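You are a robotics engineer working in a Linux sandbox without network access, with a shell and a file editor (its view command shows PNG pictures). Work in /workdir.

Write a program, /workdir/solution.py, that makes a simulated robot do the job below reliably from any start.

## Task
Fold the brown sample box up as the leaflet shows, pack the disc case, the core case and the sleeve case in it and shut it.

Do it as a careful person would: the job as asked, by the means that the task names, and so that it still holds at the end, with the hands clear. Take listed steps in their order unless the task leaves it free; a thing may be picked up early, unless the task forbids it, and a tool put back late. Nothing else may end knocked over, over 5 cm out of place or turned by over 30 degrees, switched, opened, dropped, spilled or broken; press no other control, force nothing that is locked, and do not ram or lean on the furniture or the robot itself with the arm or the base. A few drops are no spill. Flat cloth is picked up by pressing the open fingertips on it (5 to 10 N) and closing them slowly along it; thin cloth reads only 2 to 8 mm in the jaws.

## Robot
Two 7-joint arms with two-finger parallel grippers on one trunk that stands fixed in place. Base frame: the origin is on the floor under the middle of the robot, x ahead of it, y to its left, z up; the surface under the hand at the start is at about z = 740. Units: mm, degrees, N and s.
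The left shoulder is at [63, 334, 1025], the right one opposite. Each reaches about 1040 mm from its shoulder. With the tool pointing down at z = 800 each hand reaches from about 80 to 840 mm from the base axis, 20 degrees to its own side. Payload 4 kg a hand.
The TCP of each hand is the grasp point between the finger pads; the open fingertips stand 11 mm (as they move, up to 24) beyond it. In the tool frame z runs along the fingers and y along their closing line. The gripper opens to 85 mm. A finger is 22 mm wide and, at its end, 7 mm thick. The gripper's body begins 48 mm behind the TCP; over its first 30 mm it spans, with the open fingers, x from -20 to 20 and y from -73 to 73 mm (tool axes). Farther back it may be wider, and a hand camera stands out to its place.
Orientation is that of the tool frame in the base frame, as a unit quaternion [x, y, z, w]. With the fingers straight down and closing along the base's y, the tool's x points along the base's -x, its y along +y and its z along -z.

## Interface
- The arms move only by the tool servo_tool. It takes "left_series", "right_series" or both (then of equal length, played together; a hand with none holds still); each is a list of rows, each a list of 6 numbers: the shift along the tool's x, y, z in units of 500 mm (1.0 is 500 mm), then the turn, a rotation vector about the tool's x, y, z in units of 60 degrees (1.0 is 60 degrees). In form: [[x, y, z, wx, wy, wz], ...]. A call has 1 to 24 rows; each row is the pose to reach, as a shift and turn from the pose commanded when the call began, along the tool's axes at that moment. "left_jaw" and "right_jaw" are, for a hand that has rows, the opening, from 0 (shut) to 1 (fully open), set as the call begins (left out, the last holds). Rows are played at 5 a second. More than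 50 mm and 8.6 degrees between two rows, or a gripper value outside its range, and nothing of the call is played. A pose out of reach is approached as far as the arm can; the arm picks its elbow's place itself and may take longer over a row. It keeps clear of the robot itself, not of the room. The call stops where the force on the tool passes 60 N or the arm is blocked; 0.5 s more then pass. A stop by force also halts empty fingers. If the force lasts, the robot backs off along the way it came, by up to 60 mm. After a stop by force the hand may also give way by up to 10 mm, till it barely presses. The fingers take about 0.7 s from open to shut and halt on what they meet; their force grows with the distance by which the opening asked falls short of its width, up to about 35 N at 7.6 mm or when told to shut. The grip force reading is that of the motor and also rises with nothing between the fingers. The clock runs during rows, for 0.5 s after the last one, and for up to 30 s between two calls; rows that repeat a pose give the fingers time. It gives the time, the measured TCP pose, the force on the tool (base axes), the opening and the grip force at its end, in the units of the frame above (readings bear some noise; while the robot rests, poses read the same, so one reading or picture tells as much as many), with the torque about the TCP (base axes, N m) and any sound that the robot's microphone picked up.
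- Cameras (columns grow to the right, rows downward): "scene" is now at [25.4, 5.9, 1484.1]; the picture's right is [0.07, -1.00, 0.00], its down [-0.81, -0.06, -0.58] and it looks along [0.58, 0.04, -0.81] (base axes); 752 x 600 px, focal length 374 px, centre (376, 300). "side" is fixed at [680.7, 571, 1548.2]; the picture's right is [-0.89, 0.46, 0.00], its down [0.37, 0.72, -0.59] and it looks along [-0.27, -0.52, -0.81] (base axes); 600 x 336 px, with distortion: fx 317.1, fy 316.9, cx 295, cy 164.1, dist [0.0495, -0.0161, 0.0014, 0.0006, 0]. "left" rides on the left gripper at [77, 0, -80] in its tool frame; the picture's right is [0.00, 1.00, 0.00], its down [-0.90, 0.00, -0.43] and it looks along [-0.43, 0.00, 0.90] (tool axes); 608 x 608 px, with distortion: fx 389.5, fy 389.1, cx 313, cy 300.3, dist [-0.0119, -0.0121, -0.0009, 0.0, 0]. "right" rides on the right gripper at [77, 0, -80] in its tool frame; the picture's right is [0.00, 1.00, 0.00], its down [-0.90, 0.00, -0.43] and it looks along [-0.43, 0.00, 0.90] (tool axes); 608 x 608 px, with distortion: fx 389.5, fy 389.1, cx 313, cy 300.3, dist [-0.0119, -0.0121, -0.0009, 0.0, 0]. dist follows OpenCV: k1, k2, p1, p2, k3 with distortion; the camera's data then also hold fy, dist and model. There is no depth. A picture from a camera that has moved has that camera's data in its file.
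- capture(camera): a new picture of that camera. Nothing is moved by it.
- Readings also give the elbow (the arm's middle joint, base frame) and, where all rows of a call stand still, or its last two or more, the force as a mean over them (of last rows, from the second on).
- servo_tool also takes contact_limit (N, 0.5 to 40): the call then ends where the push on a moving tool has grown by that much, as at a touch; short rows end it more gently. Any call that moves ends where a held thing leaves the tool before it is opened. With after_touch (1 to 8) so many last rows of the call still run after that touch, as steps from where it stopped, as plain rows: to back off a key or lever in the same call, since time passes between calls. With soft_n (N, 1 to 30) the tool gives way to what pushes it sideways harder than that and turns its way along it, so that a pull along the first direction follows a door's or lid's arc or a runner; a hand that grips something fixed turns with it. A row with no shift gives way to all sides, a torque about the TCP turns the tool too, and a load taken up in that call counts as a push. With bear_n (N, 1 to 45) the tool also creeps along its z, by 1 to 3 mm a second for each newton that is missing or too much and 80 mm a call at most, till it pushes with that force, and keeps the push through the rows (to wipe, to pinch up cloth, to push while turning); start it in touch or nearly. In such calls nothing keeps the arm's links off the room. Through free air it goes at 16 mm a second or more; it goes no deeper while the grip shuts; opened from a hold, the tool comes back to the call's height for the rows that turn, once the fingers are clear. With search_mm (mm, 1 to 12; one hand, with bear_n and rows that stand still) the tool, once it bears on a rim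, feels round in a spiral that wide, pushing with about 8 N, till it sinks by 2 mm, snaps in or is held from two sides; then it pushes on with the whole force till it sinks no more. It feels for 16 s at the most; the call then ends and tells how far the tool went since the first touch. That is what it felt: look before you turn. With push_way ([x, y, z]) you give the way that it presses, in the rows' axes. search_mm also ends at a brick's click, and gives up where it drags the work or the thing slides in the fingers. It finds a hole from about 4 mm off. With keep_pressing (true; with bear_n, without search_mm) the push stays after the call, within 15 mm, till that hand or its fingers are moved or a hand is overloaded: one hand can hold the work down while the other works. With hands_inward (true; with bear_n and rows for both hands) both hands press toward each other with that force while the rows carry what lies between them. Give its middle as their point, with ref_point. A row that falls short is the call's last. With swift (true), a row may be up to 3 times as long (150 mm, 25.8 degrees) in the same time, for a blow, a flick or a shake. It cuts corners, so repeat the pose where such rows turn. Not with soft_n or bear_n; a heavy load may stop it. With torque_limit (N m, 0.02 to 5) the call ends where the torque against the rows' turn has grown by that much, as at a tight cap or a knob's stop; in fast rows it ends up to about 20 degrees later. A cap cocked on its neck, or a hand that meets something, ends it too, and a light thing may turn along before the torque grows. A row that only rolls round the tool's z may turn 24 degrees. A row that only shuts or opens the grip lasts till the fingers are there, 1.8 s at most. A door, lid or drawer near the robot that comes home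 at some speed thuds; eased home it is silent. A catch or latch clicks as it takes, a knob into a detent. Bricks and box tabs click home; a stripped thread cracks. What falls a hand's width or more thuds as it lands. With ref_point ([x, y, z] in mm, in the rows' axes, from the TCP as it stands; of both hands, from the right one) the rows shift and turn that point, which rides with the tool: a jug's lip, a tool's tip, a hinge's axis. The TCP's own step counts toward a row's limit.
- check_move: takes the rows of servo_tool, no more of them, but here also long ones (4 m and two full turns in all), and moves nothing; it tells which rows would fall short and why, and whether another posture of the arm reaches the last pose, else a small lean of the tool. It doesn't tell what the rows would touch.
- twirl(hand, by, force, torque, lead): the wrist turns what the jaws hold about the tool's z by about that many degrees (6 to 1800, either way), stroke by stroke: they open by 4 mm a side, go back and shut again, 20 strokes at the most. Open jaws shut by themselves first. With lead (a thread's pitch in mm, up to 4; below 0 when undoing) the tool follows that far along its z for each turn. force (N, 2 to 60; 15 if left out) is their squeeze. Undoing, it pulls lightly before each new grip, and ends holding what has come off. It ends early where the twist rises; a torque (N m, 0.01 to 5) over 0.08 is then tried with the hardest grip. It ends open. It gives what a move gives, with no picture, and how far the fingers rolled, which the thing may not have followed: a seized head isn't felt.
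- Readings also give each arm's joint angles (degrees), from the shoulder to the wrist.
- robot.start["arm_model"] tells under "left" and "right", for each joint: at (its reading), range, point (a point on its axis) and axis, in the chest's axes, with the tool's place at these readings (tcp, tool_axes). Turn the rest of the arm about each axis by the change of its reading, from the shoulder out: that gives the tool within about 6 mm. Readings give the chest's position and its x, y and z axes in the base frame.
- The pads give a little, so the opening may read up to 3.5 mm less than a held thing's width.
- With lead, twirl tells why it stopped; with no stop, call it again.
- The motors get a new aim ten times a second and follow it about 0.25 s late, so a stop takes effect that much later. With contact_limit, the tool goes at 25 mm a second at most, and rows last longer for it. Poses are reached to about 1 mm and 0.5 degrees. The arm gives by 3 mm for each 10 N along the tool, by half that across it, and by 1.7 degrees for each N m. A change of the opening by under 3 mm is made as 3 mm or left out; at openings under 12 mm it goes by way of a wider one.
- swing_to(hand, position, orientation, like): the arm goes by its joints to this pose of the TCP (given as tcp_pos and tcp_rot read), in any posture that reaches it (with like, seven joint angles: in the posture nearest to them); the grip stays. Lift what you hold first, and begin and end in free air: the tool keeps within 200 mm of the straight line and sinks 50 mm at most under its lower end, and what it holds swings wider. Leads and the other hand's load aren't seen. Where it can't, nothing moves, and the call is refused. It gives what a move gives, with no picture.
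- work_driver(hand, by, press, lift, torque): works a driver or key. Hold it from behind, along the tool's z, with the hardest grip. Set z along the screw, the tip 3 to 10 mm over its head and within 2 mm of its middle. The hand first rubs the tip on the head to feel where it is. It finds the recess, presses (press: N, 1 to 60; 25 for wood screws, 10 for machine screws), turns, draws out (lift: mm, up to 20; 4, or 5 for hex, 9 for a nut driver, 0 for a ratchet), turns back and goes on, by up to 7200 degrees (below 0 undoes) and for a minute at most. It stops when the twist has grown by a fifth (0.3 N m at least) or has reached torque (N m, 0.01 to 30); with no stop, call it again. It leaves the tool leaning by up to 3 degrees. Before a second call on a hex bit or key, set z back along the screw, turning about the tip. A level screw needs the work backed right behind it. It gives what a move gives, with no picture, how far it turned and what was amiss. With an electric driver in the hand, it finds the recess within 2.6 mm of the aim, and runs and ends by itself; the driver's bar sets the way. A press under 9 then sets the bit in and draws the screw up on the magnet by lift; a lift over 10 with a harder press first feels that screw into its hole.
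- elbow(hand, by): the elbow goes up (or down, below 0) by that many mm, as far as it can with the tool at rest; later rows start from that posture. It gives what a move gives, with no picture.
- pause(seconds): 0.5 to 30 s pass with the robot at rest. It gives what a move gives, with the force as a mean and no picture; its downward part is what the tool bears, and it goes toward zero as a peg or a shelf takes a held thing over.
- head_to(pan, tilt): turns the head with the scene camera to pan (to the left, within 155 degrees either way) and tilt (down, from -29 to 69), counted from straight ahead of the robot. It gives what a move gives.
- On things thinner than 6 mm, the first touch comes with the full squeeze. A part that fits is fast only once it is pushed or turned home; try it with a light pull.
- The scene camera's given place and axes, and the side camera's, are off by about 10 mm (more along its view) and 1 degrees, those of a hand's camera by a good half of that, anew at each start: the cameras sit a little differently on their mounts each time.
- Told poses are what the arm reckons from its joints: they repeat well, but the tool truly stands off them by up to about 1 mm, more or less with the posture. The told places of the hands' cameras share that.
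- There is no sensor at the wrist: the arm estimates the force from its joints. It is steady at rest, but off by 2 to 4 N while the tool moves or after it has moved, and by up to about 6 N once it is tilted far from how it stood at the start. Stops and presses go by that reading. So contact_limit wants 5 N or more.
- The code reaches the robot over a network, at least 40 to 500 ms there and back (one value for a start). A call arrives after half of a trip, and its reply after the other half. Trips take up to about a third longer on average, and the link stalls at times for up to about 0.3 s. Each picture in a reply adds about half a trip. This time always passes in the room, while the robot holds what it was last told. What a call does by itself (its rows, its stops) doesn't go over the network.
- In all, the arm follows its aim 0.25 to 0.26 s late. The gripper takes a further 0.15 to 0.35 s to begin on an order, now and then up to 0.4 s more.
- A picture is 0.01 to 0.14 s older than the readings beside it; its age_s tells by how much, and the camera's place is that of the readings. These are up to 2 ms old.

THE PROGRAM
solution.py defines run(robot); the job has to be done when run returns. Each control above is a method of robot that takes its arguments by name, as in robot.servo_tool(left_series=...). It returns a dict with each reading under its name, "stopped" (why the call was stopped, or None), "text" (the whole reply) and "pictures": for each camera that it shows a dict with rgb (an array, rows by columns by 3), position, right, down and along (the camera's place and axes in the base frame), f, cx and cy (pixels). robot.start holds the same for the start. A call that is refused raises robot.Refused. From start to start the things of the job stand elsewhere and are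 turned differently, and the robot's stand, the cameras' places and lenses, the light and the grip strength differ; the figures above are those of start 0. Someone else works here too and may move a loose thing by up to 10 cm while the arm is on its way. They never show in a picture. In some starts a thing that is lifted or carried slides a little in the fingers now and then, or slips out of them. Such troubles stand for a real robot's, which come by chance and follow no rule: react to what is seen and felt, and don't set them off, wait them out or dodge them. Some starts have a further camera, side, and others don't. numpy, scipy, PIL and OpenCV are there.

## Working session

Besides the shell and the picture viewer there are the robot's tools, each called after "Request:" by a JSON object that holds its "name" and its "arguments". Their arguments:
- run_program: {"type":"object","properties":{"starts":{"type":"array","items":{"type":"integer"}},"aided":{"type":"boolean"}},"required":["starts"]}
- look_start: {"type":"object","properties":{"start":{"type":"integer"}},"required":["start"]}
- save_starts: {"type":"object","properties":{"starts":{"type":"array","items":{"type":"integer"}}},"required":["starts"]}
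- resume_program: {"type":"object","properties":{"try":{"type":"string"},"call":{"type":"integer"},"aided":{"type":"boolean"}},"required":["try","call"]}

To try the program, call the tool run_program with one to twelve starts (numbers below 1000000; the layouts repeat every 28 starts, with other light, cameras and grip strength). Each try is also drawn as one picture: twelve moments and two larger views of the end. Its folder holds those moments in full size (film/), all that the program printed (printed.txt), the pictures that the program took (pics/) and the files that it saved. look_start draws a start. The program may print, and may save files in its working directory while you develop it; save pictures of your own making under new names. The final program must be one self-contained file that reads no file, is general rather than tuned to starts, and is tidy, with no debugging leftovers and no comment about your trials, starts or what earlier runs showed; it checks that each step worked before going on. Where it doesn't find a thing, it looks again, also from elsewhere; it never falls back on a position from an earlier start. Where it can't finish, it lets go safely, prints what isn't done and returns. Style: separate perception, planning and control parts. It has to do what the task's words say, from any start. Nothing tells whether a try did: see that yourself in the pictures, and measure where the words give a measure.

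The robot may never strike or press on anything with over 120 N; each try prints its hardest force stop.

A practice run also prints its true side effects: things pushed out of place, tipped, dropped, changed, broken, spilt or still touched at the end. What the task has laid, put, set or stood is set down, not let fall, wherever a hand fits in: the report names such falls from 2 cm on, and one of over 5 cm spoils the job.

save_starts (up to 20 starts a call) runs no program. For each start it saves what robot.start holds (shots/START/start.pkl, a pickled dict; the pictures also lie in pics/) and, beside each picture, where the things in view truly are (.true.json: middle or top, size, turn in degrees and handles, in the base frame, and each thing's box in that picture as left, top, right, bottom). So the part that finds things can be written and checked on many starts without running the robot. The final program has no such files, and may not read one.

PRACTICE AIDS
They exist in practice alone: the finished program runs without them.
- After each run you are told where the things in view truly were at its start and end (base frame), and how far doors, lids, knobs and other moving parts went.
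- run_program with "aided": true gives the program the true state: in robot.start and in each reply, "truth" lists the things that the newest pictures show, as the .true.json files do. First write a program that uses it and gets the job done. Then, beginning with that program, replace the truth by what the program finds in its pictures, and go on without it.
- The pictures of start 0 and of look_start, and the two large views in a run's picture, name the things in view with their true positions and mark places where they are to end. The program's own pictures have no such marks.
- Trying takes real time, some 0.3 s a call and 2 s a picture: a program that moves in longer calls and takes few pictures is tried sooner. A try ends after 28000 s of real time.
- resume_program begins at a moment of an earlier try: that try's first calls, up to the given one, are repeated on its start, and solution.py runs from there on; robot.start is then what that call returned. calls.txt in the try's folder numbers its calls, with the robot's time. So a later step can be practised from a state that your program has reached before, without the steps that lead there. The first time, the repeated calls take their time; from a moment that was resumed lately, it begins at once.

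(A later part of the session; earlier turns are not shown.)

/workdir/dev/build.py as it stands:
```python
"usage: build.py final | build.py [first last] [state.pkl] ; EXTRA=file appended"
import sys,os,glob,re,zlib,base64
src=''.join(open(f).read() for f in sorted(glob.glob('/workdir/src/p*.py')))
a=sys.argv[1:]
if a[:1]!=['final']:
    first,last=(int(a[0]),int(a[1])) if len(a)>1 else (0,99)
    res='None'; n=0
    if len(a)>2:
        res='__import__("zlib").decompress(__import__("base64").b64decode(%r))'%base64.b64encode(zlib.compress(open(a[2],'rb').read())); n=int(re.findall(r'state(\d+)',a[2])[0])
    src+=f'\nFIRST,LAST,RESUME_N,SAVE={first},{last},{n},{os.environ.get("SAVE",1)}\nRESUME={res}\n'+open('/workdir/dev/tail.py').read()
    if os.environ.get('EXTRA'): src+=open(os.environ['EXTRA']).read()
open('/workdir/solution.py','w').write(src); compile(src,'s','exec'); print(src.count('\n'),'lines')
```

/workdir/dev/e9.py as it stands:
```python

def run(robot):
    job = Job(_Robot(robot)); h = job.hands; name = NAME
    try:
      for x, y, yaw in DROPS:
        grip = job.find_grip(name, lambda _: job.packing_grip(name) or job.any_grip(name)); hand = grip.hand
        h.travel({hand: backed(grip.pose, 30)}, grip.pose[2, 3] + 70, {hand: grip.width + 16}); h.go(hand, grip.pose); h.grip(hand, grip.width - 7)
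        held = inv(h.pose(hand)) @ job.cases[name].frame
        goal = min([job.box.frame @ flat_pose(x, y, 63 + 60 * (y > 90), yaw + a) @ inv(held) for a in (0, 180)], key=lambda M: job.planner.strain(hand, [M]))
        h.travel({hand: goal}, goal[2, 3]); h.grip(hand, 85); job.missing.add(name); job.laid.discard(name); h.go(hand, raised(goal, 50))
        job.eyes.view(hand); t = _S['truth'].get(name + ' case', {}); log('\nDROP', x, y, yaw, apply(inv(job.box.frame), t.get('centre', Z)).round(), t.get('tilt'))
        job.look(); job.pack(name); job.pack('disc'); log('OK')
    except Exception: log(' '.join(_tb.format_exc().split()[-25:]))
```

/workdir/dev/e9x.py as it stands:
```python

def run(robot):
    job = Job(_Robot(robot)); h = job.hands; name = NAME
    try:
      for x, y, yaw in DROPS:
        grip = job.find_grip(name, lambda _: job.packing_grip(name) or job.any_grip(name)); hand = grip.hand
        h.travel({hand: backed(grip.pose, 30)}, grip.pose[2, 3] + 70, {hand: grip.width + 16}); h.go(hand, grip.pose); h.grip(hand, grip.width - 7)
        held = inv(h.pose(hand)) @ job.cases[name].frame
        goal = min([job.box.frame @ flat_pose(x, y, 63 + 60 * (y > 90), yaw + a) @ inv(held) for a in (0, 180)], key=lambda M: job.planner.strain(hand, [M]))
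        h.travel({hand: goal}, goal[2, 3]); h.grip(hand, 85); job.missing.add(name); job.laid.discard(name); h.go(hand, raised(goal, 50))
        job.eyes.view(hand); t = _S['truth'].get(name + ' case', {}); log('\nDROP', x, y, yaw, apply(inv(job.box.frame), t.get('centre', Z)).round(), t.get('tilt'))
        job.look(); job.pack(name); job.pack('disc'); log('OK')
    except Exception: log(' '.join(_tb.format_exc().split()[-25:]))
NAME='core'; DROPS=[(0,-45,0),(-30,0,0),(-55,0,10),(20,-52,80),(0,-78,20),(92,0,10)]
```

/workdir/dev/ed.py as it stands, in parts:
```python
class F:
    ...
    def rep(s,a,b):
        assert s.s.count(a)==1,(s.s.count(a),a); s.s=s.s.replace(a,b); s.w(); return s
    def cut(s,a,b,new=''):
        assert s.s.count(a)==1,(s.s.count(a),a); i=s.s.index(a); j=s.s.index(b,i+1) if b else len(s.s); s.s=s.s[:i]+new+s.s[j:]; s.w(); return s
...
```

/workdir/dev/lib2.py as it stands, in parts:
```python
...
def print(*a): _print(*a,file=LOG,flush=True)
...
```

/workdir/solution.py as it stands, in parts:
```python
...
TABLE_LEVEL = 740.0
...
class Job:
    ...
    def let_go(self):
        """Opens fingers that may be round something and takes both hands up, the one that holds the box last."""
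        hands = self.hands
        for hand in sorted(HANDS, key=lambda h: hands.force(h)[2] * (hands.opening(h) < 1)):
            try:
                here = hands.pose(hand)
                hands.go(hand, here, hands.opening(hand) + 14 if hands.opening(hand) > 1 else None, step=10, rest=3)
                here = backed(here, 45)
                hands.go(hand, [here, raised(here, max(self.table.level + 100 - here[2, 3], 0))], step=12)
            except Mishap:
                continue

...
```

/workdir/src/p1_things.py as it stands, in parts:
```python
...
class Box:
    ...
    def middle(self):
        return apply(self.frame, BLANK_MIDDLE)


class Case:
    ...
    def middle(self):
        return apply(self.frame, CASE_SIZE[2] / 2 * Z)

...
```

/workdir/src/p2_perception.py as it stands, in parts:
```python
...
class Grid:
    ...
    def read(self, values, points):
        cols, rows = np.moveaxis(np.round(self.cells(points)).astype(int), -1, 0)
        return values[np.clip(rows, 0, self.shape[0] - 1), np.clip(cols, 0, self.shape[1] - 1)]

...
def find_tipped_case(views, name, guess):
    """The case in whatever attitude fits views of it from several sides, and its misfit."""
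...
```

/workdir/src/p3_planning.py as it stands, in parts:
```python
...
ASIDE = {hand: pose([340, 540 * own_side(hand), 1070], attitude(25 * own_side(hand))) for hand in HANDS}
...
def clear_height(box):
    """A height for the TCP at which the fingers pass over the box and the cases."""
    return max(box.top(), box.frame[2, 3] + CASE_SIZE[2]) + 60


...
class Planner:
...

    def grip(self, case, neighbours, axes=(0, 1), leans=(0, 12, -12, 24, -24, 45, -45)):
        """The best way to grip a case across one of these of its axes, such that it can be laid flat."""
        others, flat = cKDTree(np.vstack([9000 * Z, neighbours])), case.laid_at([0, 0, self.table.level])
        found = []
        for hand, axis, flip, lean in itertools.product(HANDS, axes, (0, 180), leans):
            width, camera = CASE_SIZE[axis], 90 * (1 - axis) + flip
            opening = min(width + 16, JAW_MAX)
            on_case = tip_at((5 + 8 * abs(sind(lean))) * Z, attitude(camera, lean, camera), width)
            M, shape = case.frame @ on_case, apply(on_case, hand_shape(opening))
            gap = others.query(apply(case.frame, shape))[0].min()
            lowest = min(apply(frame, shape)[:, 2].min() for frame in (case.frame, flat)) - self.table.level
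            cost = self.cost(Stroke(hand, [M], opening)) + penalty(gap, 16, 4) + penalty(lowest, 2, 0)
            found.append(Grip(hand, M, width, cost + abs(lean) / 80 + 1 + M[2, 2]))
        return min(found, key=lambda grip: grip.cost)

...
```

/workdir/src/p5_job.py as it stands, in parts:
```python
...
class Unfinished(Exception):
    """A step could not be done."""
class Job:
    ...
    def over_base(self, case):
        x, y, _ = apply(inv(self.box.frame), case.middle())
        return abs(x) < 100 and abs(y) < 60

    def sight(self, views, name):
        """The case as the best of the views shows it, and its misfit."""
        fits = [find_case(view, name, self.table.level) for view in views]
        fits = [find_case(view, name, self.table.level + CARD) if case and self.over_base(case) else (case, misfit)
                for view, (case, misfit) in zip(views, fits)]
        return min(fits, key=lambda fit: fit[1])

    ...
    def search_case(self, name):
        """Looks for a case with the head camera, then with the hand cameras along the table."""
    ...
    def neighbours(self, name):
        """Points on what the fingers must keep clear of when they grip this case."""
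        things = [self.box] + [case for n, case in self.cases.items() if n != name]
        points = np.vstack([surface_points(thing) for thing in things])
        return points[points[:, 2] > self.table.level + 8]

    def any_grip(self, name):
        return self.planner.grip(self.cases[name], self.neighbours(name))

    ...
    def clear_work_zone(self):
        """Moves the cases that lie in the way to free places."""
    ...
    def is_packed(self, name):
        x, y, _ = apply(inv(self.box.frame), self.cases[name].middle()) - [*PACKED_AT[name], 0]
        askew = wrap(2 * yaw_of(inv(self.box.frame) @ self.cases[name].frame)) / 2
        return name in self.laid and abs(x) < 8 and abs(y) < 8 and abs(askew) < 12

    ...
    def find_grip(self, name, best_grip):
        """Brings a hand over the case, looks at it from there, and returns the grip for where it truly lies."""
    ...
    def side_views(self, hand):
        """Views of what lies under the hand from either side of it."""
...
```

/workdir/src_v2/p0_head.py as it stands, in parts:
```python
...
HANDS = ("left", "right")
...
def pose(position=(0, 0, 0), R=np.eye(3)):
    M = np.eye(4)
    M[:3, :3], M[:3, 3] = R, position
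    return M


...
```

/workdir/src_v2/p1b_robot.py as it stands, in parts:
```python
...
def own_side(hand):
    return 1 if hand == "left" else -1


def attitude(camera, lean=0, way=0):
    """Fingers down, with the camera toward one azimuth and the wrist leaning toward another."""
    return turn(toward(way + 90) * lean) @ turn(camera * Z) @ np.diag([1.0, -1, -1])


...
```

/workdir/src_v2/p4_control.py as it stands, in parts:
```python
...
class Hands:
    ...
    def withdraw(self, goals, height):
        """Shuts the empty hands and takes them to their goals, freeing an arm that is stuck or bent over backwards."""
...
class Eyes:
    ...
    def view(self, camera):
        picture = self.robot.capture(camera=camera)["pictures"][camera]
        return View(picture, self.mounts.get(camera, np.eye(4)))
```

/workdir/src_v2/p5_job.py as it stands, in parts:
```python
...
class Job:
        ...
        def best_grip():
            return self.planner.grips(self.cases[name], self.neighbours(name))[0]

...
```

```bash
cd /workdir && sed -n 330,600p src/p5_job.py
```

```text
    def over_base(self, case):
        x, y, _ = apply(inv(self.box.frame), case.middle())
        return abs(x) < 100 and abs(y) < 60

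    def sight(self, views, name):
        """The case as the best of the views shows it, and its misfit."""
        fits = [find_case(view, name, self.table.level) for view in views]
        fits = [find_case(view, name, self.table.level + CARD) if case and self.over_base(case) else (case, misfit)
                for view, (case, misfit) in zip(views, fits)]
        return min(fits, key=lambda fit: fit[1])

    def note_cases(self, views, tolerance=1.5):
        for name in CASES:
            case, misfit = self.sight(views, name)
            if misfit < tolerance:
                self.cases[name] = case
                self.missing.discard(name)

    def account_for_cases(self):
        self.note_cases(self.views)
        for name in sorted(self.missing):
            self.search_case(name)

    def search_case(self, name):
        """Looks for a case with the head camera, then with the hand cameras along the table."""
        for x, y in ((None, None), (430, 170), (360, 400), (580, 380)):
            poses = ASIDE if x is None else {
                hand: pose([x, y * own_side(hand), self.table.level + 300], attitude(0)) for hand in HANDS}
            self.hands.withdraw(poses, clear_height(self.box))
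            case, misfit = self.sight([self.eyes.view(camera) for camera in (["scene"] if x is None else HANDS)], name)
            if misfit < 6:
                self.cases[name] = case
                self.missing.discard(name)
                return
        raise Unfinished(f"the {name} case was not found")

    # ----- Folding -----

    def angle(self, crease):
        return self.box.angles[crease]

    def expect(self, angles):
        self.box = self.box.folded(angles)

    def fold(self, holds, recipe, least, rest):
        """Folds one of the panels in holds till it stays at the least angle; rest is where it tends to."""
        pushes = itertools.count(recipe.push, 2.5)

        def action():
            self.clear_work_zone()
            started = max(holds, key=self.angle)
            choice = {started: holds[started]} if self.angle(started) > 15 else holds
            self.expect({self.folder.fold_panel(self.box, choice, recipe._replace(push=next(pushes))): rest})

        self.until(lambda: max(map(self.angle, holds)) >= least, action, list(holds), 5)

    def raise_sides(self):
        """Raises the side that is easier to get at, slides the blank by it to the work place, and raises the other."""
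        def in_place():
            error = inv(self.goal) @ self.box.frame
            return norm(error[:2, 3]) < 10 and abs(yaw_of(error)) < 4

        def slide():
            self.clear_work_zone()
            self.folder.slide(self.box, self.goal)
            self.box = self.box.at(self.goal)

        self.fold(SIDE_HOLDS, SIDE_RECIPE, 55, 85)
        self.until(in_place, slide, list(SIDE_HOLDS))
        for name, spot in SIDE_HOLDS.items():
            self.fold({name: spot}, SIDE_RECIPE, 77, 85)

    def fold_ears(self):
        for end in ("front", "back"):
            ears = [f"right {end} ear", f"left {end} ear"]

            def open_ears():
                return [ear for ear in ears if self.angle(ear) < 60]

            def action():
                self.clear_work_zone()
                for ear in open_ears():
                    self.folder.fold_ear(self.box, ear)
                    self.expect({ear: 82})

            self.until(lambda: not open_ears(), action, ears + list(SIDE_HOLDS))

    def close_front(self):
        def action():
            try:
                self.folder.close_front(self.box)
            finally:
                self.expect(FRONT_LATCHED if self.hands.clicks else FRONT_SPRUNG)

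        self.fold({"inner wall": (0, 20)}, INNER_WALL_RECIPE, 55, 78)
        self.hands.clicks = 0
        self.until(lambda: self.hands.clicks > 0 and self.angle("front wall") > 82, action, ["front wall", "inner wall"])

    def crease_lid(self):
        for name, spot in WING_HOLDS.items():
            self.fold({name: spot}, WING_RECIPE, 88, 96)
        self.fold({"flap": (0, 125)}, FLAP_RECIPE, 35, 51)

    def raise_back(self):
        def action():
            if self.angle("back wall") < 12:
                self.folder.break_back(self.box)
                self.expect({"back wall": 20})
            else:
                self.folder.raise_back(self.box)
                self.expect({"back wall": 42})

        self.until(lambda: self.angle("back wall") > 30, action, ["back wall", "lid"], 5)

    def shut(self):
        def action():
            self.folder.close_lid(self.box)
            self.expect({"back wall": 88, "lid": 91, "flap": 89})

        for name in CASES:
            self.pack(name)
        self.until(lambda: self.angle("back wall") > 80 and self.angle("lid") > 84, action, ["back wall", "lid", "flap"])

    # ----- Handling the cases -----

    def neighbours(self, name):
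        """Points on what the fingers must keep clear of when they grip this case."""
        things = [self.box] + [case for n, case in self.cases.items() if n != name]
        points = np.vstack([surface_points(thing) for thing in things])
        return points[points[:, 2] > self.table.level + 8]

    def any_grip(self, name):
        return self.planner.grip(self.cases[name], self.neighbours(name))

    def packing_grip(self, name):
        """An upright grip on the case's ends, which leaves room for its neighbours in the box; None if there is none."""
        grip = self.planner.grip(self.cases[name], self.neighbours(name), axes=(1,), leans=(0,))
        return grip if grip.cost < 1.2 else None

    def clear_work_zone(self):
        """Moves the cases that lie in the way to free places."""
        def in_the_way(name):
            zone = self.planner.work_zone(self.box, self.goal)
            return TABLE_GRID.read(zone, self.cases[name].solids()[0]).min() < 4

        for name in CASES:
            self.until(lambda: not in_the_way(name), lambda: self.park(name, self.find_grip(name, self.any_grip)))

    def park(self, name, grip):
        zone = self.planner.work_zone(self.box, self.goal)
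        place = self.planner.parking(self.cases[name], grip, zone, [c for n, c in self.cases.items() if n != name])
        if place is None:
            raise Unfinished(f"there is no room for the {name} case")
        self.carry(name, grip, place)

    def is_packed(self, name):
        x, y, _ = apply(inv(self.box.frame), self.cases[name].middle()) - [*PACKED_AT[name], 0]
        askew = wrap(2 * yaw_of(inv(self.box.frame) @ self.cases[name].frame)) / 2
        return name in self.laid and abs(x) < 8 and abs(y) < 8 and abs(askew) < 12

    def pack(self, name):
        """Lays a case in its place in the box; one that is hard to get at is first moved to a free place."""
        def action():
            grip = self.find_grip(name, lambda _: self.packing_grip(name) or self.any_grip(name))
            if not self.packing_grip(name):
                return self.park(name, grip)
            places = [self.box.frame @ flat_pose(*PACKED_AT[name], CARD, yaw) for yaw in (0, 180)]
            held = inv(self.cases[name].frame) @ grip.pose
            self.carry(name, grip, min(places, key=lambda place: self.planner.strain(grip.hand, [place @ held])))

        self.until(lambda: self.is_packed(name), action, tries=7)

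    def find_grip(self, name, best_grip):
        """Brings a hand over the case, looks at it from there, and returns the grip for where it truly lies."""
        for _ in range(5):
            grip, expected = best_grip(name), self.cases[name]
            hand, idle = grip.hand, other(grip.hand)
            over = pose(grip.pose[:3, 3] + 115 * Z, grip.pose[:3, :3])
            self.hands.travel({hand: over, idle: ASIDE[idle]}, clear_height(self.box), {hand: grip.width + 16})
            view = self.eyes.view(hand)
            case, misfit = self.sight([view], name)
            if misfit > 0.9:
                case, misfit = find_tipped_case([view, *self.side_views(hand)], name, case or expected)
            if misfit > 2.5:
                self.search_case(name)
                continue
            self.cases[name] = case
            fresh = best_grip(name)
            if norm(case.middle() - expected.middle()) < 30 and fresh.hand == hand:
                return fresh
        raise Mishap(f"the {name} case could not be made out")

    def side_views(self, hand):
        """Views of what lies under the hand from either side of it."""
        here, views = self.hands.aim[hand], []
        for shift in (-60, 60):
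            self.hands.go(hand, raised(here @ pose([-25, shift, 0]), 45), 0, rest=3)
            views.append(self.eyes.view(hand))
        self.hands.go(hand, raised(here, 45))
        return views

    def carry(self, name, grip, place):
        """Picks the case up and sets it down at the place, or back where it was if something is in the way there."""
        hands, hand, case = self.hands, grip.hand, self.cases[name]
        self.missing.add(name)
        self.laid.discard(name)
        hands.travel({hand: backed(grip.pose, 45)}, grip.pose[2, 3] + 100, {hand: grip.width + 16})
        if not hands.go(hand, grip.pose, guard=8):
            raise Mishap(f"the fingers came down on the {name} case")
        hands.grip(hand, grip.width - 7)
        if abs(hands.opening(hand) + 1.5 - grip.width) > 3.5:
            raise Mishap(f"the {name} case is not between the fingers")
        held = inv(hands.pose(hand)) @ case.frame
        try:
            if self.set_down(name, grip, held, place):
                return
            self.set_down(name, grip, held, case.frame, anyhow=True)
        except Mishap:
            if hands.opening(hand) > grip.width - 5:
                hands.go(hand, raised(hands.aim[hand], grip.pose[2, 3] - hands.aim[hand][2, 3]), guard=7)
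            raise
        raise Mishap(f"something is in the way of the {name} case")

    def set_down(self, name, grip, held, place, anyhow=False):
        """Takes the held case over the place and lowers it till it touches; says whether it was let go there."""
        hands, hand, around = self.hands, grip.hand, self.neighbours(name)
        case, goal = Case(hands.pose(hand) @ held), place @ inv(held)
        lift = height_over(around, case.middle(), place[:3, 3], self.table.level) + 35 * sind(case.tilt()) - place[2, 3]
        hover = height_over(around, place[:3, 3], place[:3, 3], self.table.level) - place[2, 3]
        hands.travel({hand: raised(goal, hover)}, goal[2, 3] + lift, step=30, carrying=True)
        if hands.opening(hand) < grip.width - 5:
            raise Mishap(f"the {name} case slipped out")
        goal = place @ inv(held_case(self.eyes.view(hand), name, held, hands.pose(hand)))
        hands.go(hand, raised(goal, hover), carrying=True)
        hands.go(hand, raised(goal, -3), guard=7, carrying=True)
        if hands.pose(hand)[2, 3] > goal[2, 3] + 11 and not anyhow:
            return False
        hands.grip(hand, grip.width + 5)
        hands.go(hand, raised(hands.aim[hand], max(hover, 30)), step=15)
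        self.cases[name] = Case(place)
        self.missing.discard(name)
        self.laid.add(name)
        return True


def run(robot):
    job = Job(robot)
    steps = job.steps()
    for done, (_, step) in enumerate(steps):
        try:
            step()
        except (Unfinished, Mishap) as trouble:
            job.let_go()
            print(f"Stopped, because {trouble}. Not done: " + "; ".join(what for what, _ in steps[done:]) + ".")
            break
    else:
        print("The box is folded, packed and shut.")
    try:
        job.hands.travel(ASIDE, ASIDE["left"][2, 3] - 100)
    except Mishap as trouble:
        print(f"The hands could not be moved aside: {trouble}")
```

```bash
cd /workdir && cat dev/lg.sh dev/v.sh dev/ed.py; ls runs/057_start25 runs/057_start25/pics | tail -40; grep -v '^     \.' runs/057_start25/log.txt | tail -30 | cut -c1-200
```

```text
# lg.sh [n last runs]
for d in $(ls -d /workdir/runs/* | tail -${1:-1}); do echo "## $(basename $d)"; grep -v '^     \.' $d/log.txt | sed 's/  */ /g; s/\[ /[/g; s/ \]/]/g; s/^ //' | cut -c1-${W:-200} | tr '\n' ';' | sed 's/;L/ L/g; s/;/; /g'; echo; done
# v.sh from to [run glob]: verbose lines of these calls
d=$(ls -d /workdir/runs/${3:-}* | tail -1)
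awk -v a=$1 -v b=$2 '$1=="." && $2>=a && $2<=b' $d/log.txt | sed 's/  */ /g; s/\[ /[/g; s/ \]/]/g; s/^ \. //; s/\.0 / /g; s/ o 0 / /'
class F:
    def __init__(s,n):
        import glob; s.p=glob.glob(f'/workdir/src/{n}_*.py')[0]; s.s=open(s.p).read()
    def rep(s,a,b):
        assert s.s.count(a)==1,(s.s.count(a),a); s.s=s.s.replace(a,b); s.w(); return s
    def cut(s,a,b,new=''):
        assert s.s.count(a)==1,(s.s.count(a),a); i=s.s.index(a); j=s.s.index(b,i+1) if b else len(s.s); s.s=s.s[:i]+new+s.s[j:]; s.w(); return s
    def w(s): open(s.p,'w').write(s.s)
287_left.json
287_left.png
294_left.json
294_left.png
295_right.json
295_right.png
297_left.json
297_left.png
302_left.json
302_left.png
309_left.json
309_left.png
310_right.json
310_right.png
312_left.json
312_left.png
314_left.json
314_left.png
316_left.json
316_left.png
324_left.json
324_left.png
326_left.json
326_left.png
327_right.json
327_right.png
329_scene.json
329_scene.png
331_left.json
331_left.png
332_right.json
332_right.png
334_left.json
334_left.png
335_right.json
335_right.png
339_left.json
339_left.png
340_right.json
340_right.png

DROP 0 -45 0 [ -0. -33.  36.] 44
>search_case core
L233 box[429  52]180 d[484  45] c[425  74] cE12 s[ 456 -369]
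TIP m0.4 T45/44 E [-0.6 -1.5 -2.5]
>carry core l44 c0.6
HELD [ 0.  -4.2] -13
L252 c[572 272]
>carry core l74
L266 c[428  47]
OK
TIP m0.6 T13/0 E [-1.2 -1.9 -1.1]

DROP -30 0 0 [ 2.  4. 25.] 90
>search_case core
= old(self, *a, **k) ~~~^^^^^^^^^^^^^^^ File "solution.py", line 1574, in search_case raise Unfinished(f"the {name} case was not found") <run_path>.Unfinished: the core case was not found
```

```bash
cd /workdir && python3 -c "
from PIL import Image
fs=['326_left','327_right','331_left','332_right']
im=Image.new('RGB',(912,912))
for i,f in enumerate(fs):
    im.paste(Image.open(f'runs/057_start25/pics/{f}.png').resize((456,456)),((i%2)*456,(i//2)*456))
im.save('pics/m.png')"
```

```text
(no output)
```

View /workdir/pics/m.png

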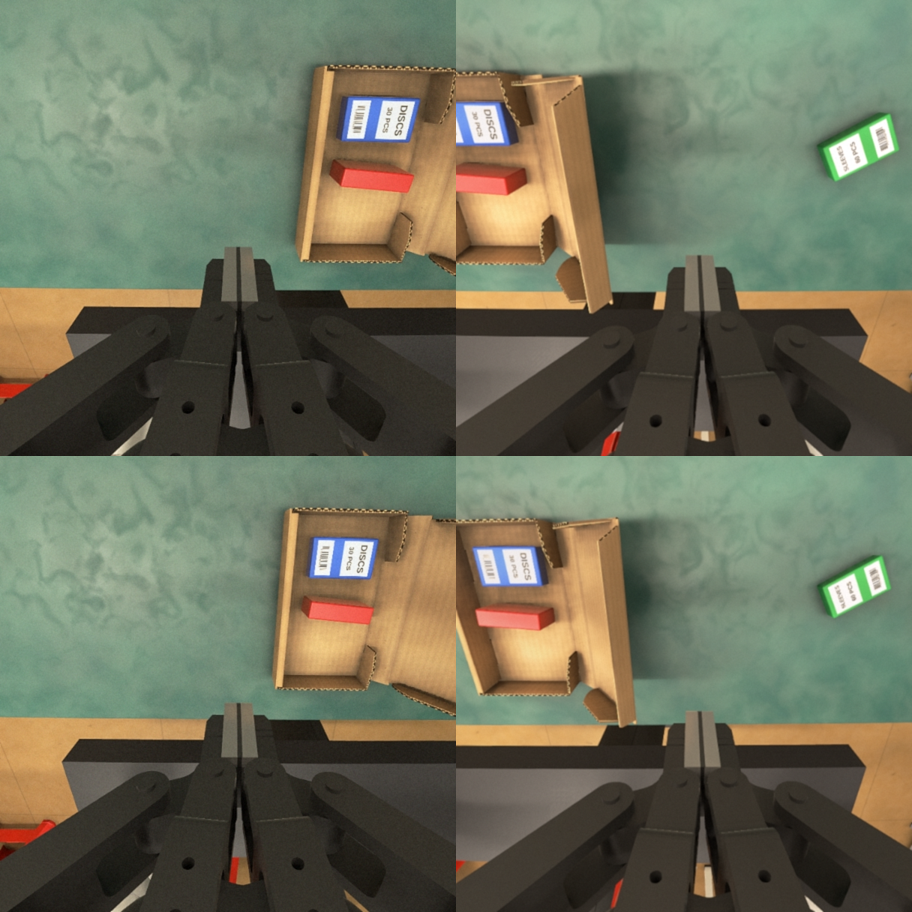

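```bash
cd /workdir && python3 - <<'E'
exec(open('/workdir/dev/ed.py').read())
F('p5').cut('''    def search_case(self, name):''','''    # ----- Folding -----''','''    def search_case(self, name):
        """Looks for a case with the head camera, then with the hand cameras along the table."""
        fits = []
        for x, y in ((None, None), (430, 170), (360, 400), (580, 380)):
            poses = ASIDE if x is None else {
                hand: pose([x, y * own_side(hand), self.table.level + 300], attitude(0)) for hand in HANDS}
            self.hands.withdraw(poses, clear_height(self.box))
            fits.append(self.sight([self.eyes.view(camera) for camera in (["scene"] if x is None else HANDS)], name))
            case, misfit = min(fits, key=lambda fit: fit[1])
            if misfit < 6 or misfit < 14 and self.over_base(case):
                break
        if misfit > 14:
            raise Unfinished(f"the {name} case was not found")
        self.cases[name] = case
        self.missing.discard(name)

''').rep('''            if misfit > 0.9:
                case, misfit = find_tipped_case([view, *self.side_views(hand)], name, case or expected)
''','''            if misfit > 0.9:
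                tipped, rest = find_tipped_case([view, *self.side_views(hand)], name, case or expected)
                if misfit > 2.5 or rest < misfit and tipped.middle()[2] > case.middle()[2] + 6:
                    case, misfit = tipped, rest
''')
E
(cat dev/e9.py; echo "NAME='core'; DROPS=[(-30,0,0),(-55,0,10),(20,-52,80),(0,-78,20)]") > dev/e9x.py; EXTRA=dev/e9x.py python3 dev/build.py 0 0 runs/055_start25/state216.pkl
```

```text
1932 lines
```

Request:
{"name": "resume_program", "arguments": {"try": "055_start25", "call": 216, "aided": true}}

```text
start 25: the program ran to its end; ended at 1135 s after 358 calls; force stops 0; side effects: none; picture: runs/058_start25/film.png
truly, at the start (base frame, mm): brown sample box middle [552.0, -38.0, 741.0], turned 15.0 degrees; disc case middle [556.0, 297.0, 750.0], turned -176.0 degrees; brown sample box inside top [551.0, -37.0, 743.0], turned 15.0 degrees; core case middle [406.0, 299.0, 750.0], turned -138.0 degrees; sleeve case middle [457.0, -368.0, 750.0], turned 30.0 degrees; brown sample box left front ear middle [457.0, -151.0, 741.0], turned to -0.0 degrees (shut 90.0, open 0.0); brown sample box inner wall middle [586.0, -163.0, 741.0], turned to 0.0 degrees (shut 90.0, open 0.0); brown sample box wall top middle [580.0, -141.0, 741.0], turned to -0.0 degrees (shut 90.0, open 0.0); brown sample box lid flap middle [490.0, 185.0, 741.0], turned to 0.0 degrees (shut 90.0, open 0.0); brown sample box front wall middle [574.0, -118.0, 741.0], turned to -0.0 degrees (shut 90.0, open 0.0); brown sample box lid middle [510.0, 115.0, 741.0], turned to -0.0 degrees (shut 90.0, open 0.0); brown sample box left side middle [434.0, -71.0, 741.0], turned to 0.0 degrees (shut 90.0, open 0.0); brown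 sample box right lid wing middle [617.0, 147.0, 741.0], turned to 0.0 degrees (shut 90.0, open 0.0); brown sample box left lid wing middle [401.0, 88.0, 741.0], turned to 0.0 degrees (shut 90.0, open 0.0); brown sample box back wall middle [530.0, 41.0, 741.0], turned to -0.0 degrees (shut 90.0, open 0.0); brown sample box right back ear middle [648.0, 73.0, 741.0], turned to 0.0 degrees (shut 90.0, open 0.0)
truly, at the end (base frame, mm): brown sample box middle [436.0, 53.0, 741.0], turned 179.0 degrees; disc case middle [492.0, 47.0, 753.0], turned 179.0 degrees; brown sample box inside top [436.0, 52.0, 743.0], turned 179.0 degrees; core case middle [437.0, 44.0, 753.0], turned -1.0 degrees; sleeve case middle [457.0, -368.0, 750.0], turned 30.0 degrees; brown sample box lid flap middle [435.0, -107.0, 872.0], turned to 50.1 degrees (shut 90.0, open 0.0); brown sample box lid middle [435.0, -75.0, 812.0], turned to 11.2 degrees (shut 90.0, open 0.0); brown sample box wall top middle [437.0, 112.0, 783.0], turned to 77.1 degrees (shut 90.0, open 0.0); brown sample box left lid wing middle [530.0, -66.0, 824.0], turned to 96.2 degrees (shut 90.0, open 0.0); brown sample box right lid wing middle [340.0, -64.0, 824.0], turned to 97.8 degrees (shut 90.0, open 0.0); brown sample box front wall middle [437.0, 115.0, 762.0], turned to 89.4 degrees (shut 90.0, open 0.0); brown sample box inner wall middle [437.0, 108.0, 764.0], turned to 101.7 degrees (shut 90.0, open 0.0); brown sample box left front ear middle [513.0, 111.0, 763.0], turned to 89.5 degrees (shut 90.0, open 0.0); brown sample box right front ear middle [360.0, 113.0, 763.0], turned to 89.5 degrees (shut 90.0, open 0.0); brown sample box left side middle [538.0, 52.0, 762.0], turned to 88.3 degrees (shut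 90.0, open 0.0); brown sample box back wall middle [435.0, -24.0, 755.0], turned to 40.2 degrees (shut 90.0, open 0.0)
truly, parts that move: brown sample box left front ear turns from 90 (shut) to 0 (open) degrees: -0 at the start, -0 to 89.5 on the way, 89.5 at the end; brown sample box inner wall turns from 90 (shut) to 0 (open) degrees: 0 at the start, 0 to 101.7 on the way, 101.7 at the end; brown sample box wall top turns from 90 (shut) to 0 (open) degrees: -0 at the start, -0 to 77.1 on the way, 77.1 at the end; brown sample box lid flap turns from 90 (shut) to 0 (open) degrees: 0 at the start, 0 to 50.2 on the way, 50.1 at the end; brown sample box front wall turns from 90 (shut) to 0 (open) degrees: -0 at the start, -0 to 89.4 on the way, 89.4 at the end; brown sample box lid turns from 90 (shut) to 0 (open) degrees: -0 at the start, -0 to 11.6 on the way, 11.2 at the end; brown sample box left side turns from 90 (shut) to 0 (open) degrees: 0 at the start, 0 to 88.5 on the way, 88.3 at the end; brown sample box right lid wing turns from 90 (shut) to 0 (open) degrees: 0 at the start, 0 to 97.8 on the way, 97.8 at the end
```

```bash
cd /workdir && W=160 bash dev/lg.sh 1
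```

```text
## 058_start25
; DROP -30 0 0 [17. -1. 13.] 180 L228 box[429 52]179 d[484 45] c[410 51] s[457 -368]; >carry core l44; HELD [0. -4.2] 9 L242 c[395 305]; >carry core l74 L256 c[429 46]; OK; TIP m0.5 T13/180 E [-1.8 -1.3 -1.5]; ; DROP -55 0 10 [-59. 1. 33.] 180; >search_case core L275 c[502 53] cE15; TIP m0.5 T1/180 E [1. -0.6 0.1]; TIP m0.4 T5/180 E [-0.5 -1.9 1.1]; >carry core l44 c0.8; !291 carry/park stop 2 (left): TOUCH; MISHAP 291 carry the fingers came down on the core case; >search_case core L300 ERR[-0.1 -3.2]-0.5 cE14; TIP m0.5 T10/180 E [-0.3 -2.1 -1.3]; >carry core l44 c1.3; !309 carry/park stop 1 (left): TOUCH; MISHAP 309 carry the fingers came down on the core case; >search_case core L318 box[435 49]179 ERR[0.3 -4.1]-0.5 dE7 cE16; TIP m0.5 T3/180 E [-0.9 -0.5 -0.1]; TIP m0.4 T1/180 E [0.9 -0.2 -0.3]; TIP m0.4 T4/180 E [-0.6 -1.1 0.6]; TIP m0.4 T1/180 E [0.7 -0.1 0.2]; TIP m0.5 T1/180 E [-0.5 -0.9 0.5]; MISHAP 353 find_grip the core case could not be made out L360 ERR[0.3 -4.1]-0.5 dE7 c[493 48]; TIP m0.4 T2/180 E [0.8 -0. 0.2]; TIP m0.4 T5/180 E [-0.4 -1.2 0.4]; TIP m0.5 T4/180 E [0.9 0. -0.4]; TIP m0.4 T4/180 E [-0.4 -1.2 0.7]; >carry core l44 c0.8 L401 ERR[0.7 -5.6]0.0 c[636 224]; >carry core l74 L415 ERR[0.7 -5.6]0.1 c[436 42]; OK; TIP m0.5 T13/180 E [-1.5 -1.5 -1.3]; ; DROP 20 -52 80 [29. -1. 13.] 0 L432 ERR[0.3 -5.7]0.1 c[408 48]; >carry core r74 c0.6 L448 ERR[0.3 -5.4]0.1 c[434 43]; OK; TIP m0.6 T13/0 E [-1.8 -1.6 -1.2]; ; DROP 0 -78 20 [10. -87. 37.] 57; >search_case core L467 ERR[0.3 -5.7]0.1 c[445 141] cE17; TIP m0.4 T58/57 E [0.7 -0.6 -1.8]; TIP m3.1 T58/57 E [-0.3 -0.4 -1.2]; >search_case core; TIP m0.3 T58/57 E [0.6 -0.5 -1.8]; TIP m3.1 T57/57 E [-0.6 -0.5 -1.7]; >search_case core; TIP m0.4 T58/57 E [-1. -0.7 -1.5]; MISHAP 506 find_grip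 the core case could not be made out L513 ERR[0.3 -6.]0.2 c[427 135]T58; TIP m3.2 T58/57 E [-0.7 -0.5 -1.1]; >search_case core; TIP m0.4 T58/57 E [-1. -0.8 -1.5]; TIP m3.1 T58/57 E [-0.6 -0.8 -1.]; >search_case core; TIP m0.3 T58/57 E [0.4 -0.6 -2.1]; >carry core l44 c0.6 L560 ERR[0.4 -5.]0.1 c[396 302]; >carry core l74 L574 ERR[0.5 -4.7]0.1 c[436 43]; OK; 
```

```bash
cd /workdir && python3 - <<'E'
exec(open('/workdir/dev/ed.py').read())
F('p3').rep('''    def grip(self, case, neighbours, axes=(0, 1), leans=(0, 12, -12, 24, -24, 45, -45)):
        """The best way to grip a case across one of these of its axes, such that it can be laid flat."""''',
'''    def grip(self, case, neighbours, near, axes=(0, 1), leans=(0, 12, -12, 24, -24, 45, -45)):
        """The best grip across one of these axes of a case that lets it be laid flat, rather by the hand that is near."""''').rep(
'''        return min(found, key=lambda grip: grip.cost)''','''        return min(found, key=lambda grip: grip.cost - 0.3 * (grip.hand == near))''')
f=F('p5')
f.cut('''    def any_grip(self, name):''','''    def clear_work_zone(self):''','''    def any_grip(self, name, near=None):
        return self.planner.grip(self.cases[name], self.neighbours(name), near)

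    def packing_grip(self, name, near=None):
        """An upright grip on the case's ends, which leaves room for its neighbours in the box; None if there is none."""
        grip = self.planner.grip(self.cases[name], self.neighbours(name), near, axes=(1,), leans=(0,))
        return grip if grip.cost < 1.2 + 0.3 * (near is not None) else None

''')
f.rep('''            grip = self.find_grip(name, lambda _: self.packing_grip(name) or self.any_grip(name))
            if not self.packing_grip(name):
''','''            grip = self.find_grip(name, lambda *which: self.packing_grip(*which) or self.any_grip(*which))
            if not self.packing_grip(name, grip.hand):
''')
f.rep('''lambda: self.is_packed(name), action, tries=7)''','''lambda: self.is_packed(name), action, ["back wall", "lid"], 7)''')
f.rep('''            if misfit > 2.5:
                self.search_case(name)''','''            if misfit > 4:
                self.search_case(name)''')
f.rep('''            fresh = best_grip(name)
''','''            fresh = best_grip(name, hand)
''')
E
sed -i 's/lambda _: job.packing_grip(name) or job.any_grip(name)/lambda *w: job.packing_grip(*w) or job.any_grip(*w)/' dev/e9.py
(cat dev/e9.py; echo "NAME='core'; DROPS=[(92,0,10),(0,125,20),(-30,0,0),(40,50,60),(0,-78,20)]") > dev/e9x.py; EXTRA=dev/e9x.py python3 dev/build.py 0 0 runs/055_start25/state216.pkl
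```

```text
1932 lines
```

Request:
{"name": "resume_program", "arguments": {"try": "055_start25", "call": 216, "aided": true}}

```text
start 25: the program ran to its end; ended at 1152 s after 346 calls; force stops 0; side effects: core case was let fall 4 cm into its place; picture: runs/059_start25/film.png
truly, at the start (base frame, mm): brown sample box middle [552.0, -38.0, 741.0], turned 15.0 degrees; disc case middle [556.0, 297.0, 750.0], turned -176.0 degrees; brown sample box inside top [551.0, -37.0, 743.0], turned 15.0 degrees; core case middle [406.0, 299.0, 750.0], turned -138.0 degrees; sleeve case middle [457.0, -368.0, 750.0], turned 30.0 degrees; brown sample box left front ear middle [457.0, -151.0, 741.0], turned to -0.0 degrees (shut 90.0, open 0.0); brown sample box inner wall middle [586.0, -163.0, 741.0], turned to 0.0 degrees (shut 90.0, open 0.0); brown sample box wall top middle [580.0, -141.0, 741.0], turned to -0.0 degrees (shut 90.0, open 0.0); brown sample box lid flap middle [490.0, 185.0, 741.0], turned to 0.0 degrees (shut 90.0, open 0.0); brown sample box front wall middle [574.0, -118.0, 741.0], turned to -0.0 degrees (shut 90.0, open 0.0); brown sample box lid middle [510.0, 115.0, 741.0], turned to -0.0 degrees (shut 90.0, open 0.0); brown sample box left side middle [434.0, -71.0, 741.0], turned to 0.0 degrees (shut 90.0, open 0.0); brown sample box right lid wing middle [617.0, 147.0, 741.0], turned to 0.0 degrees (shut 90.0, open 0.0); brown sample box left lid wing middle [401.0, 88.0, 741.0], turned to 0.0 degrees (shut 90.0, open 0.0); brown sample box back wall middle [530.0, 41.0, 741.0], turned to -0.0 degrees (shut 90.0, open 0.0); brown sample box right back ear middle [648.0, 73.0, 741.0], turned to 0.0 degrees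 (shut 90.0, open 0.0)
truly, at the end (base frame, mm): brown sample box middle [428.0, 53.0, 741.0], turned 180.0 degrees; disc case middle [489.0, 51.0, 753.0], turned 173.0 degrees; brown sample box inside top [428.0, 51.0, 743.0], turned 180.0 degrees; core case middle [429.0, 48.0, 753.0], turned 180.0 degrees; sleeve case middle [457.0, -368.0, 750.0], turned 30.0 degrees; brown sample box lid flap middle [428.0, -131.0, 852.0], turned to 46.9 degrees (shut 90.0, open 0.0); brown sample box lid middle [428.0, -87.0, 799.0], turned to 8.8 degrees (shut 90.0, open 0.0); brown sample box left lid wing middle [523.0, -79.0, 812.0], turned to 96.2 degrees (shut 90.0, open 0.0); brown sample box wall top middle [429.0, 112.0, 783.0], turned to 77.0 degrees (shut 90.0, open 0.0); brown sample box right lid wing middle [333.0, -79.0, 812.0], turned to 97.8 degrees (shut 90.0, open 0.0); brown sample box front wall middle [429.0, 115.0, 762.0], turned to 89.4 degrees (shut 90.0, open 0.0); brown sample box inner wall middle [429.0, 108.0, 764.0], turned to 101.7 degrees (shut 90.0, open 0.0); brown sample box left front ear middle [505.0, 111.0, 763.0], turned to 89.5 degrees (shut 90.0, open 0.0); brown sample box right front ear middle [352.0, 112.0, 763.0], turned to 89.5 degrees (shut 90.0, open 0.0); brown sample box left side middle [530.0, 53.0, 762.0], turned to 88.4 degrees (shut 90.0, open 0.0); brown sample box back wall middle [428.0, -26.0, 752.0], turned to 31.4 degrees (shut 90.0, open 0.0)
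truly, parts that move: brown sample box left front ear turns from 90 (shut) to 0 (open) degrees: -0 at the start, -0 to 89.5 on the way, 89.5 at the end; brown sample box inner wall turns from 90 (shut) to 0 (open) degrees: 0 at the start, 0 to 101.7 on the way, 101.7 at the end; brown sample box wall top turns from 90 (shut) to 0 (open) degrees: -0 at the start, -0 to 77.1 on the way, 77 at the end; brown sample box lid flap turns from 90 (shut) to 0 (open) degrees: 0 at the start, 0 to 50.2 on the way, 46.9 at the end; brown sample box front wall turns from 90 (shut) to 0 (open) degrees: -0 at the start, -0 to 89.5 on the way, 89.4 at the end; brown sample box lid turns from 90 (shut) to 0 (open) degrees: -0 at the start, -0 to 11.6 on the way, 8.8 at the end; brown sample box left side turns from 90 (shut) to 0 (open) degrees: 0 at the start, 0 to 88.5 on the way, 88.4 at the end; brown sample box right lid wing turns from 90 (shut) to 0 (open) degrees: 0 at the start, 0 to 97.8 on the way, 97.8 at the end
```

```bash
cd /workdir && W=160 bash dev/lg.sh 1
```

```text
## 059_start25
; DROP 92 0 10 [39. -10. 13.] 180 L228 box[429 52]179 d[484 45] c[389 60] s[456 -368]; >carry core l44; HELD [0. 0.] 7 L242 BW43 LID11 c[396 303]; >carry core l74 L256 BW43 LID11 c[427 46]; OK; TIP m0.5 T13/180 E [-0.9 -1.4 -1.3]; ; DROP 0 125 20 [12. 8. 13.] 180 L273 c[416 42]; TIP m0.5 T11/180 E [-1.2 -1.6 -1.2]; >carry core l74; HELD [-0. 0.] 7 L292 BW31 LID10 c[428 45]; OK; TIP m0.5 T13/180 E [-1.3 -1.7 -1.7]; ; DROP -30 0 0 [-9. 1. 25.] 90; >search_case core L311 c[467 58] cE30; TIP m3.1 T25/90 E [-2.9 -1.3 4.2]; TIP m0.3 T88/90 E [-1.2 -1.2 -1.7]; >carry core l74 c3.5; HELD [5.8 -7.3] -35; MISHAP 343 carry something is in the way of the core case L351 BW30 LID11 c[437 49]T88; TIP;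 >search_case core; TIP m0.3 T88/90 E [-0.6 -2. -1.8]; TIP; >carry core r74 c1.1; HELD [-16.3 -9.5] -91; !385 set_down/carry right OOR: row 1 (row 1: joint 6, 7 at its end;  short by 31.0 mm and 0.0 degree; !390 set_down/carry right OOR: row 1 (row 1: joint 6, 7 at its end;  short by 23.0 mm and 1.0 degree; HELD [-16.5 -9.6] -93; !394 set_down/carry right OOR: row 1 (row 1: joint 6, 7 at its end;  short by 21.0 mm and 0.0 degree; MISHAP 396 carry something is in the way of the core case; !398 let_go/until right OOR: row 4 (row 4: joint 6, 7 at its end;  short by 13.0 mm and 1.0 degree; !403 let_go/until right OOR: row 1 (row 1: joint 6, 7 at its end;  short by 7.0 mm and 0.0 degrees; !408 let_go/until right OOR: row 1 (row 1: joint 6, 7 at its end;  short by 5.0 mm and 1.0 degrees L414 BW30 LID12 c[453 48] cE25; TIP m0.4 T87/90 E [-1.2 -1.8 -2.1]; >carry core l74 c4.2 L437 BW30 LID12 c[300 496]; >carry core l74 L451 BW31 LID11 c[428 45]; OK; TIP m0.5 T11/0 E [-1.4 -1.4 -1.2]; ; DROP 40 50 60 [39. 48. 26.] 47; >search_case core L470 c[393 3]; TIP m0.2 T47/47 E [-1.3 -1.7 -2.]; >carry core l74 c1.2 L490 BW31 LID11 c[428 45]; OK; TIP m0.5 T12/0 E [-1.6 -1.6 -1.2]; ; DROP 0 -78 20 [12. -81. 36.] 55; >search_case core L509 c[431 137] cE14; TIP; >search_case core; TIP; >search_case core; TIP m0.4 T56/55 E [-1.9 -1.2 -2.8]; >carry core l44 c0.7; HELD [3.9 -6.6] 8 L548 BW30 LID11 c[396 306]; >carry core l74 L562 BW30 LID11 c[428 47]; OK; 
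```

```bash
cd /workdir; python3 - <<'E'
exec(open('/workdir/dev/ed.py').read())
F('p5').rep('max(self.table.level + 100 - here[2, 3], 0)','max(TABLE_LEVEL + 100 - here[2, 3], 0)')
E
python3 dev/build.py final; python3 -m pyflakes solution.py 2>&1 | head; python3 - <<'E'
import ast,re,collections
s=open('/workdir/solution.py').read(); t=ast.parse(s)
names=[n.name for n in ast.walk(t) if isinstance(n,(ast.FunctionDef,ast.ClassDef))]
for n in t.body:
    if isinstance(n,ast.Assign):
        names+=[x.id for tg in n.targets for x in ast.walk(tg) if isinstance(x,ast.Name)]
    if isinstance(n,(ast.Import,ast.ImportFrom)): names+=[(a.asname or a.name) for a in n.names]
print('unused:',[n for n in set(names) if len(re.findall(r'\b'+n+r'\b',s))<2])
print('long:',[(i+1,len(l)) for i,l in enumerate(s.splitlines()) if len(l)>120])
E
```

```text
1805 lines
python3.13: No module named pyflakes
unused: []
long: [(126, 121), (464, 122), (912, 121), (913, 121), (1007, 122), (1183, 128), (1288, 124), (1331, 126), (1639, 121), (1664, 121), (1678, 121)]
```

```bash
cd /workdir && awk 'length>120 {print FILENAME":"FNR": "$0}' src/*.py
```

```text
src/p1_things.py:31:         "tab": Panel("inner wall", (56, -148.0), 270, 3.2, [(38.5, -148), (73.7, -148), (72.7, -151.2), (39.5, -151.2)]),
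src/p2_perception.py:158:         values = least_squares(lambda v: residuals(v - 100), values + 100, diff_step=2e-4, max_nfev=12, ftol=1e-4).x - 100
src/p3_planning.py:239:         return np.array([penalty(min(swept.query(apply(M, hand_shape(0)), distance_upper_bound=60)[0].min(), 60), 55, 15)
src/p3_planning.py:240:                          + penalty(links.query(self._forearm(other(stroke.hand), M))[0].min(), 210, 125) for M in poses])
src/p3_planning.py:334:         """The best grip across one of these axes of a case that lets it be laid flat, rather by the hand that is near."""
src/p4_control.py:144:         stop = self.reply["stopped"] or next((line for line in self.reply["text"].splitlines() if "out of reach" in line), None)
src/p5_job.py:78:         hands.go(hand, [finger(crease, width + 6, 2, camera), *map(pushing, span(first, recipe.angle, 10))], step=7, rest=1)
src/p5_job.py:121:             self.approach(box, "left", raised(inner_wall_pinch(box, 0), 35) if angle < 28 else rolling_over(box)[0], hold, 36)
src/p5_job.py:429:         self.until(lambda: self.hands.clicks > 0 and self.angle("front wall") > 82, action, ["front wall", "inner wall"])
src/p5_job.py:454:         self.until(lambda: self.angle("back wall") > 80 and self.angle("lid") > 84, action, ["back wall", "lid", "flap"])
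src/p5_job.py:468:         """An upright grip on the case's ends, which leaves room for its neighbours in the box; None if there is none."""
```

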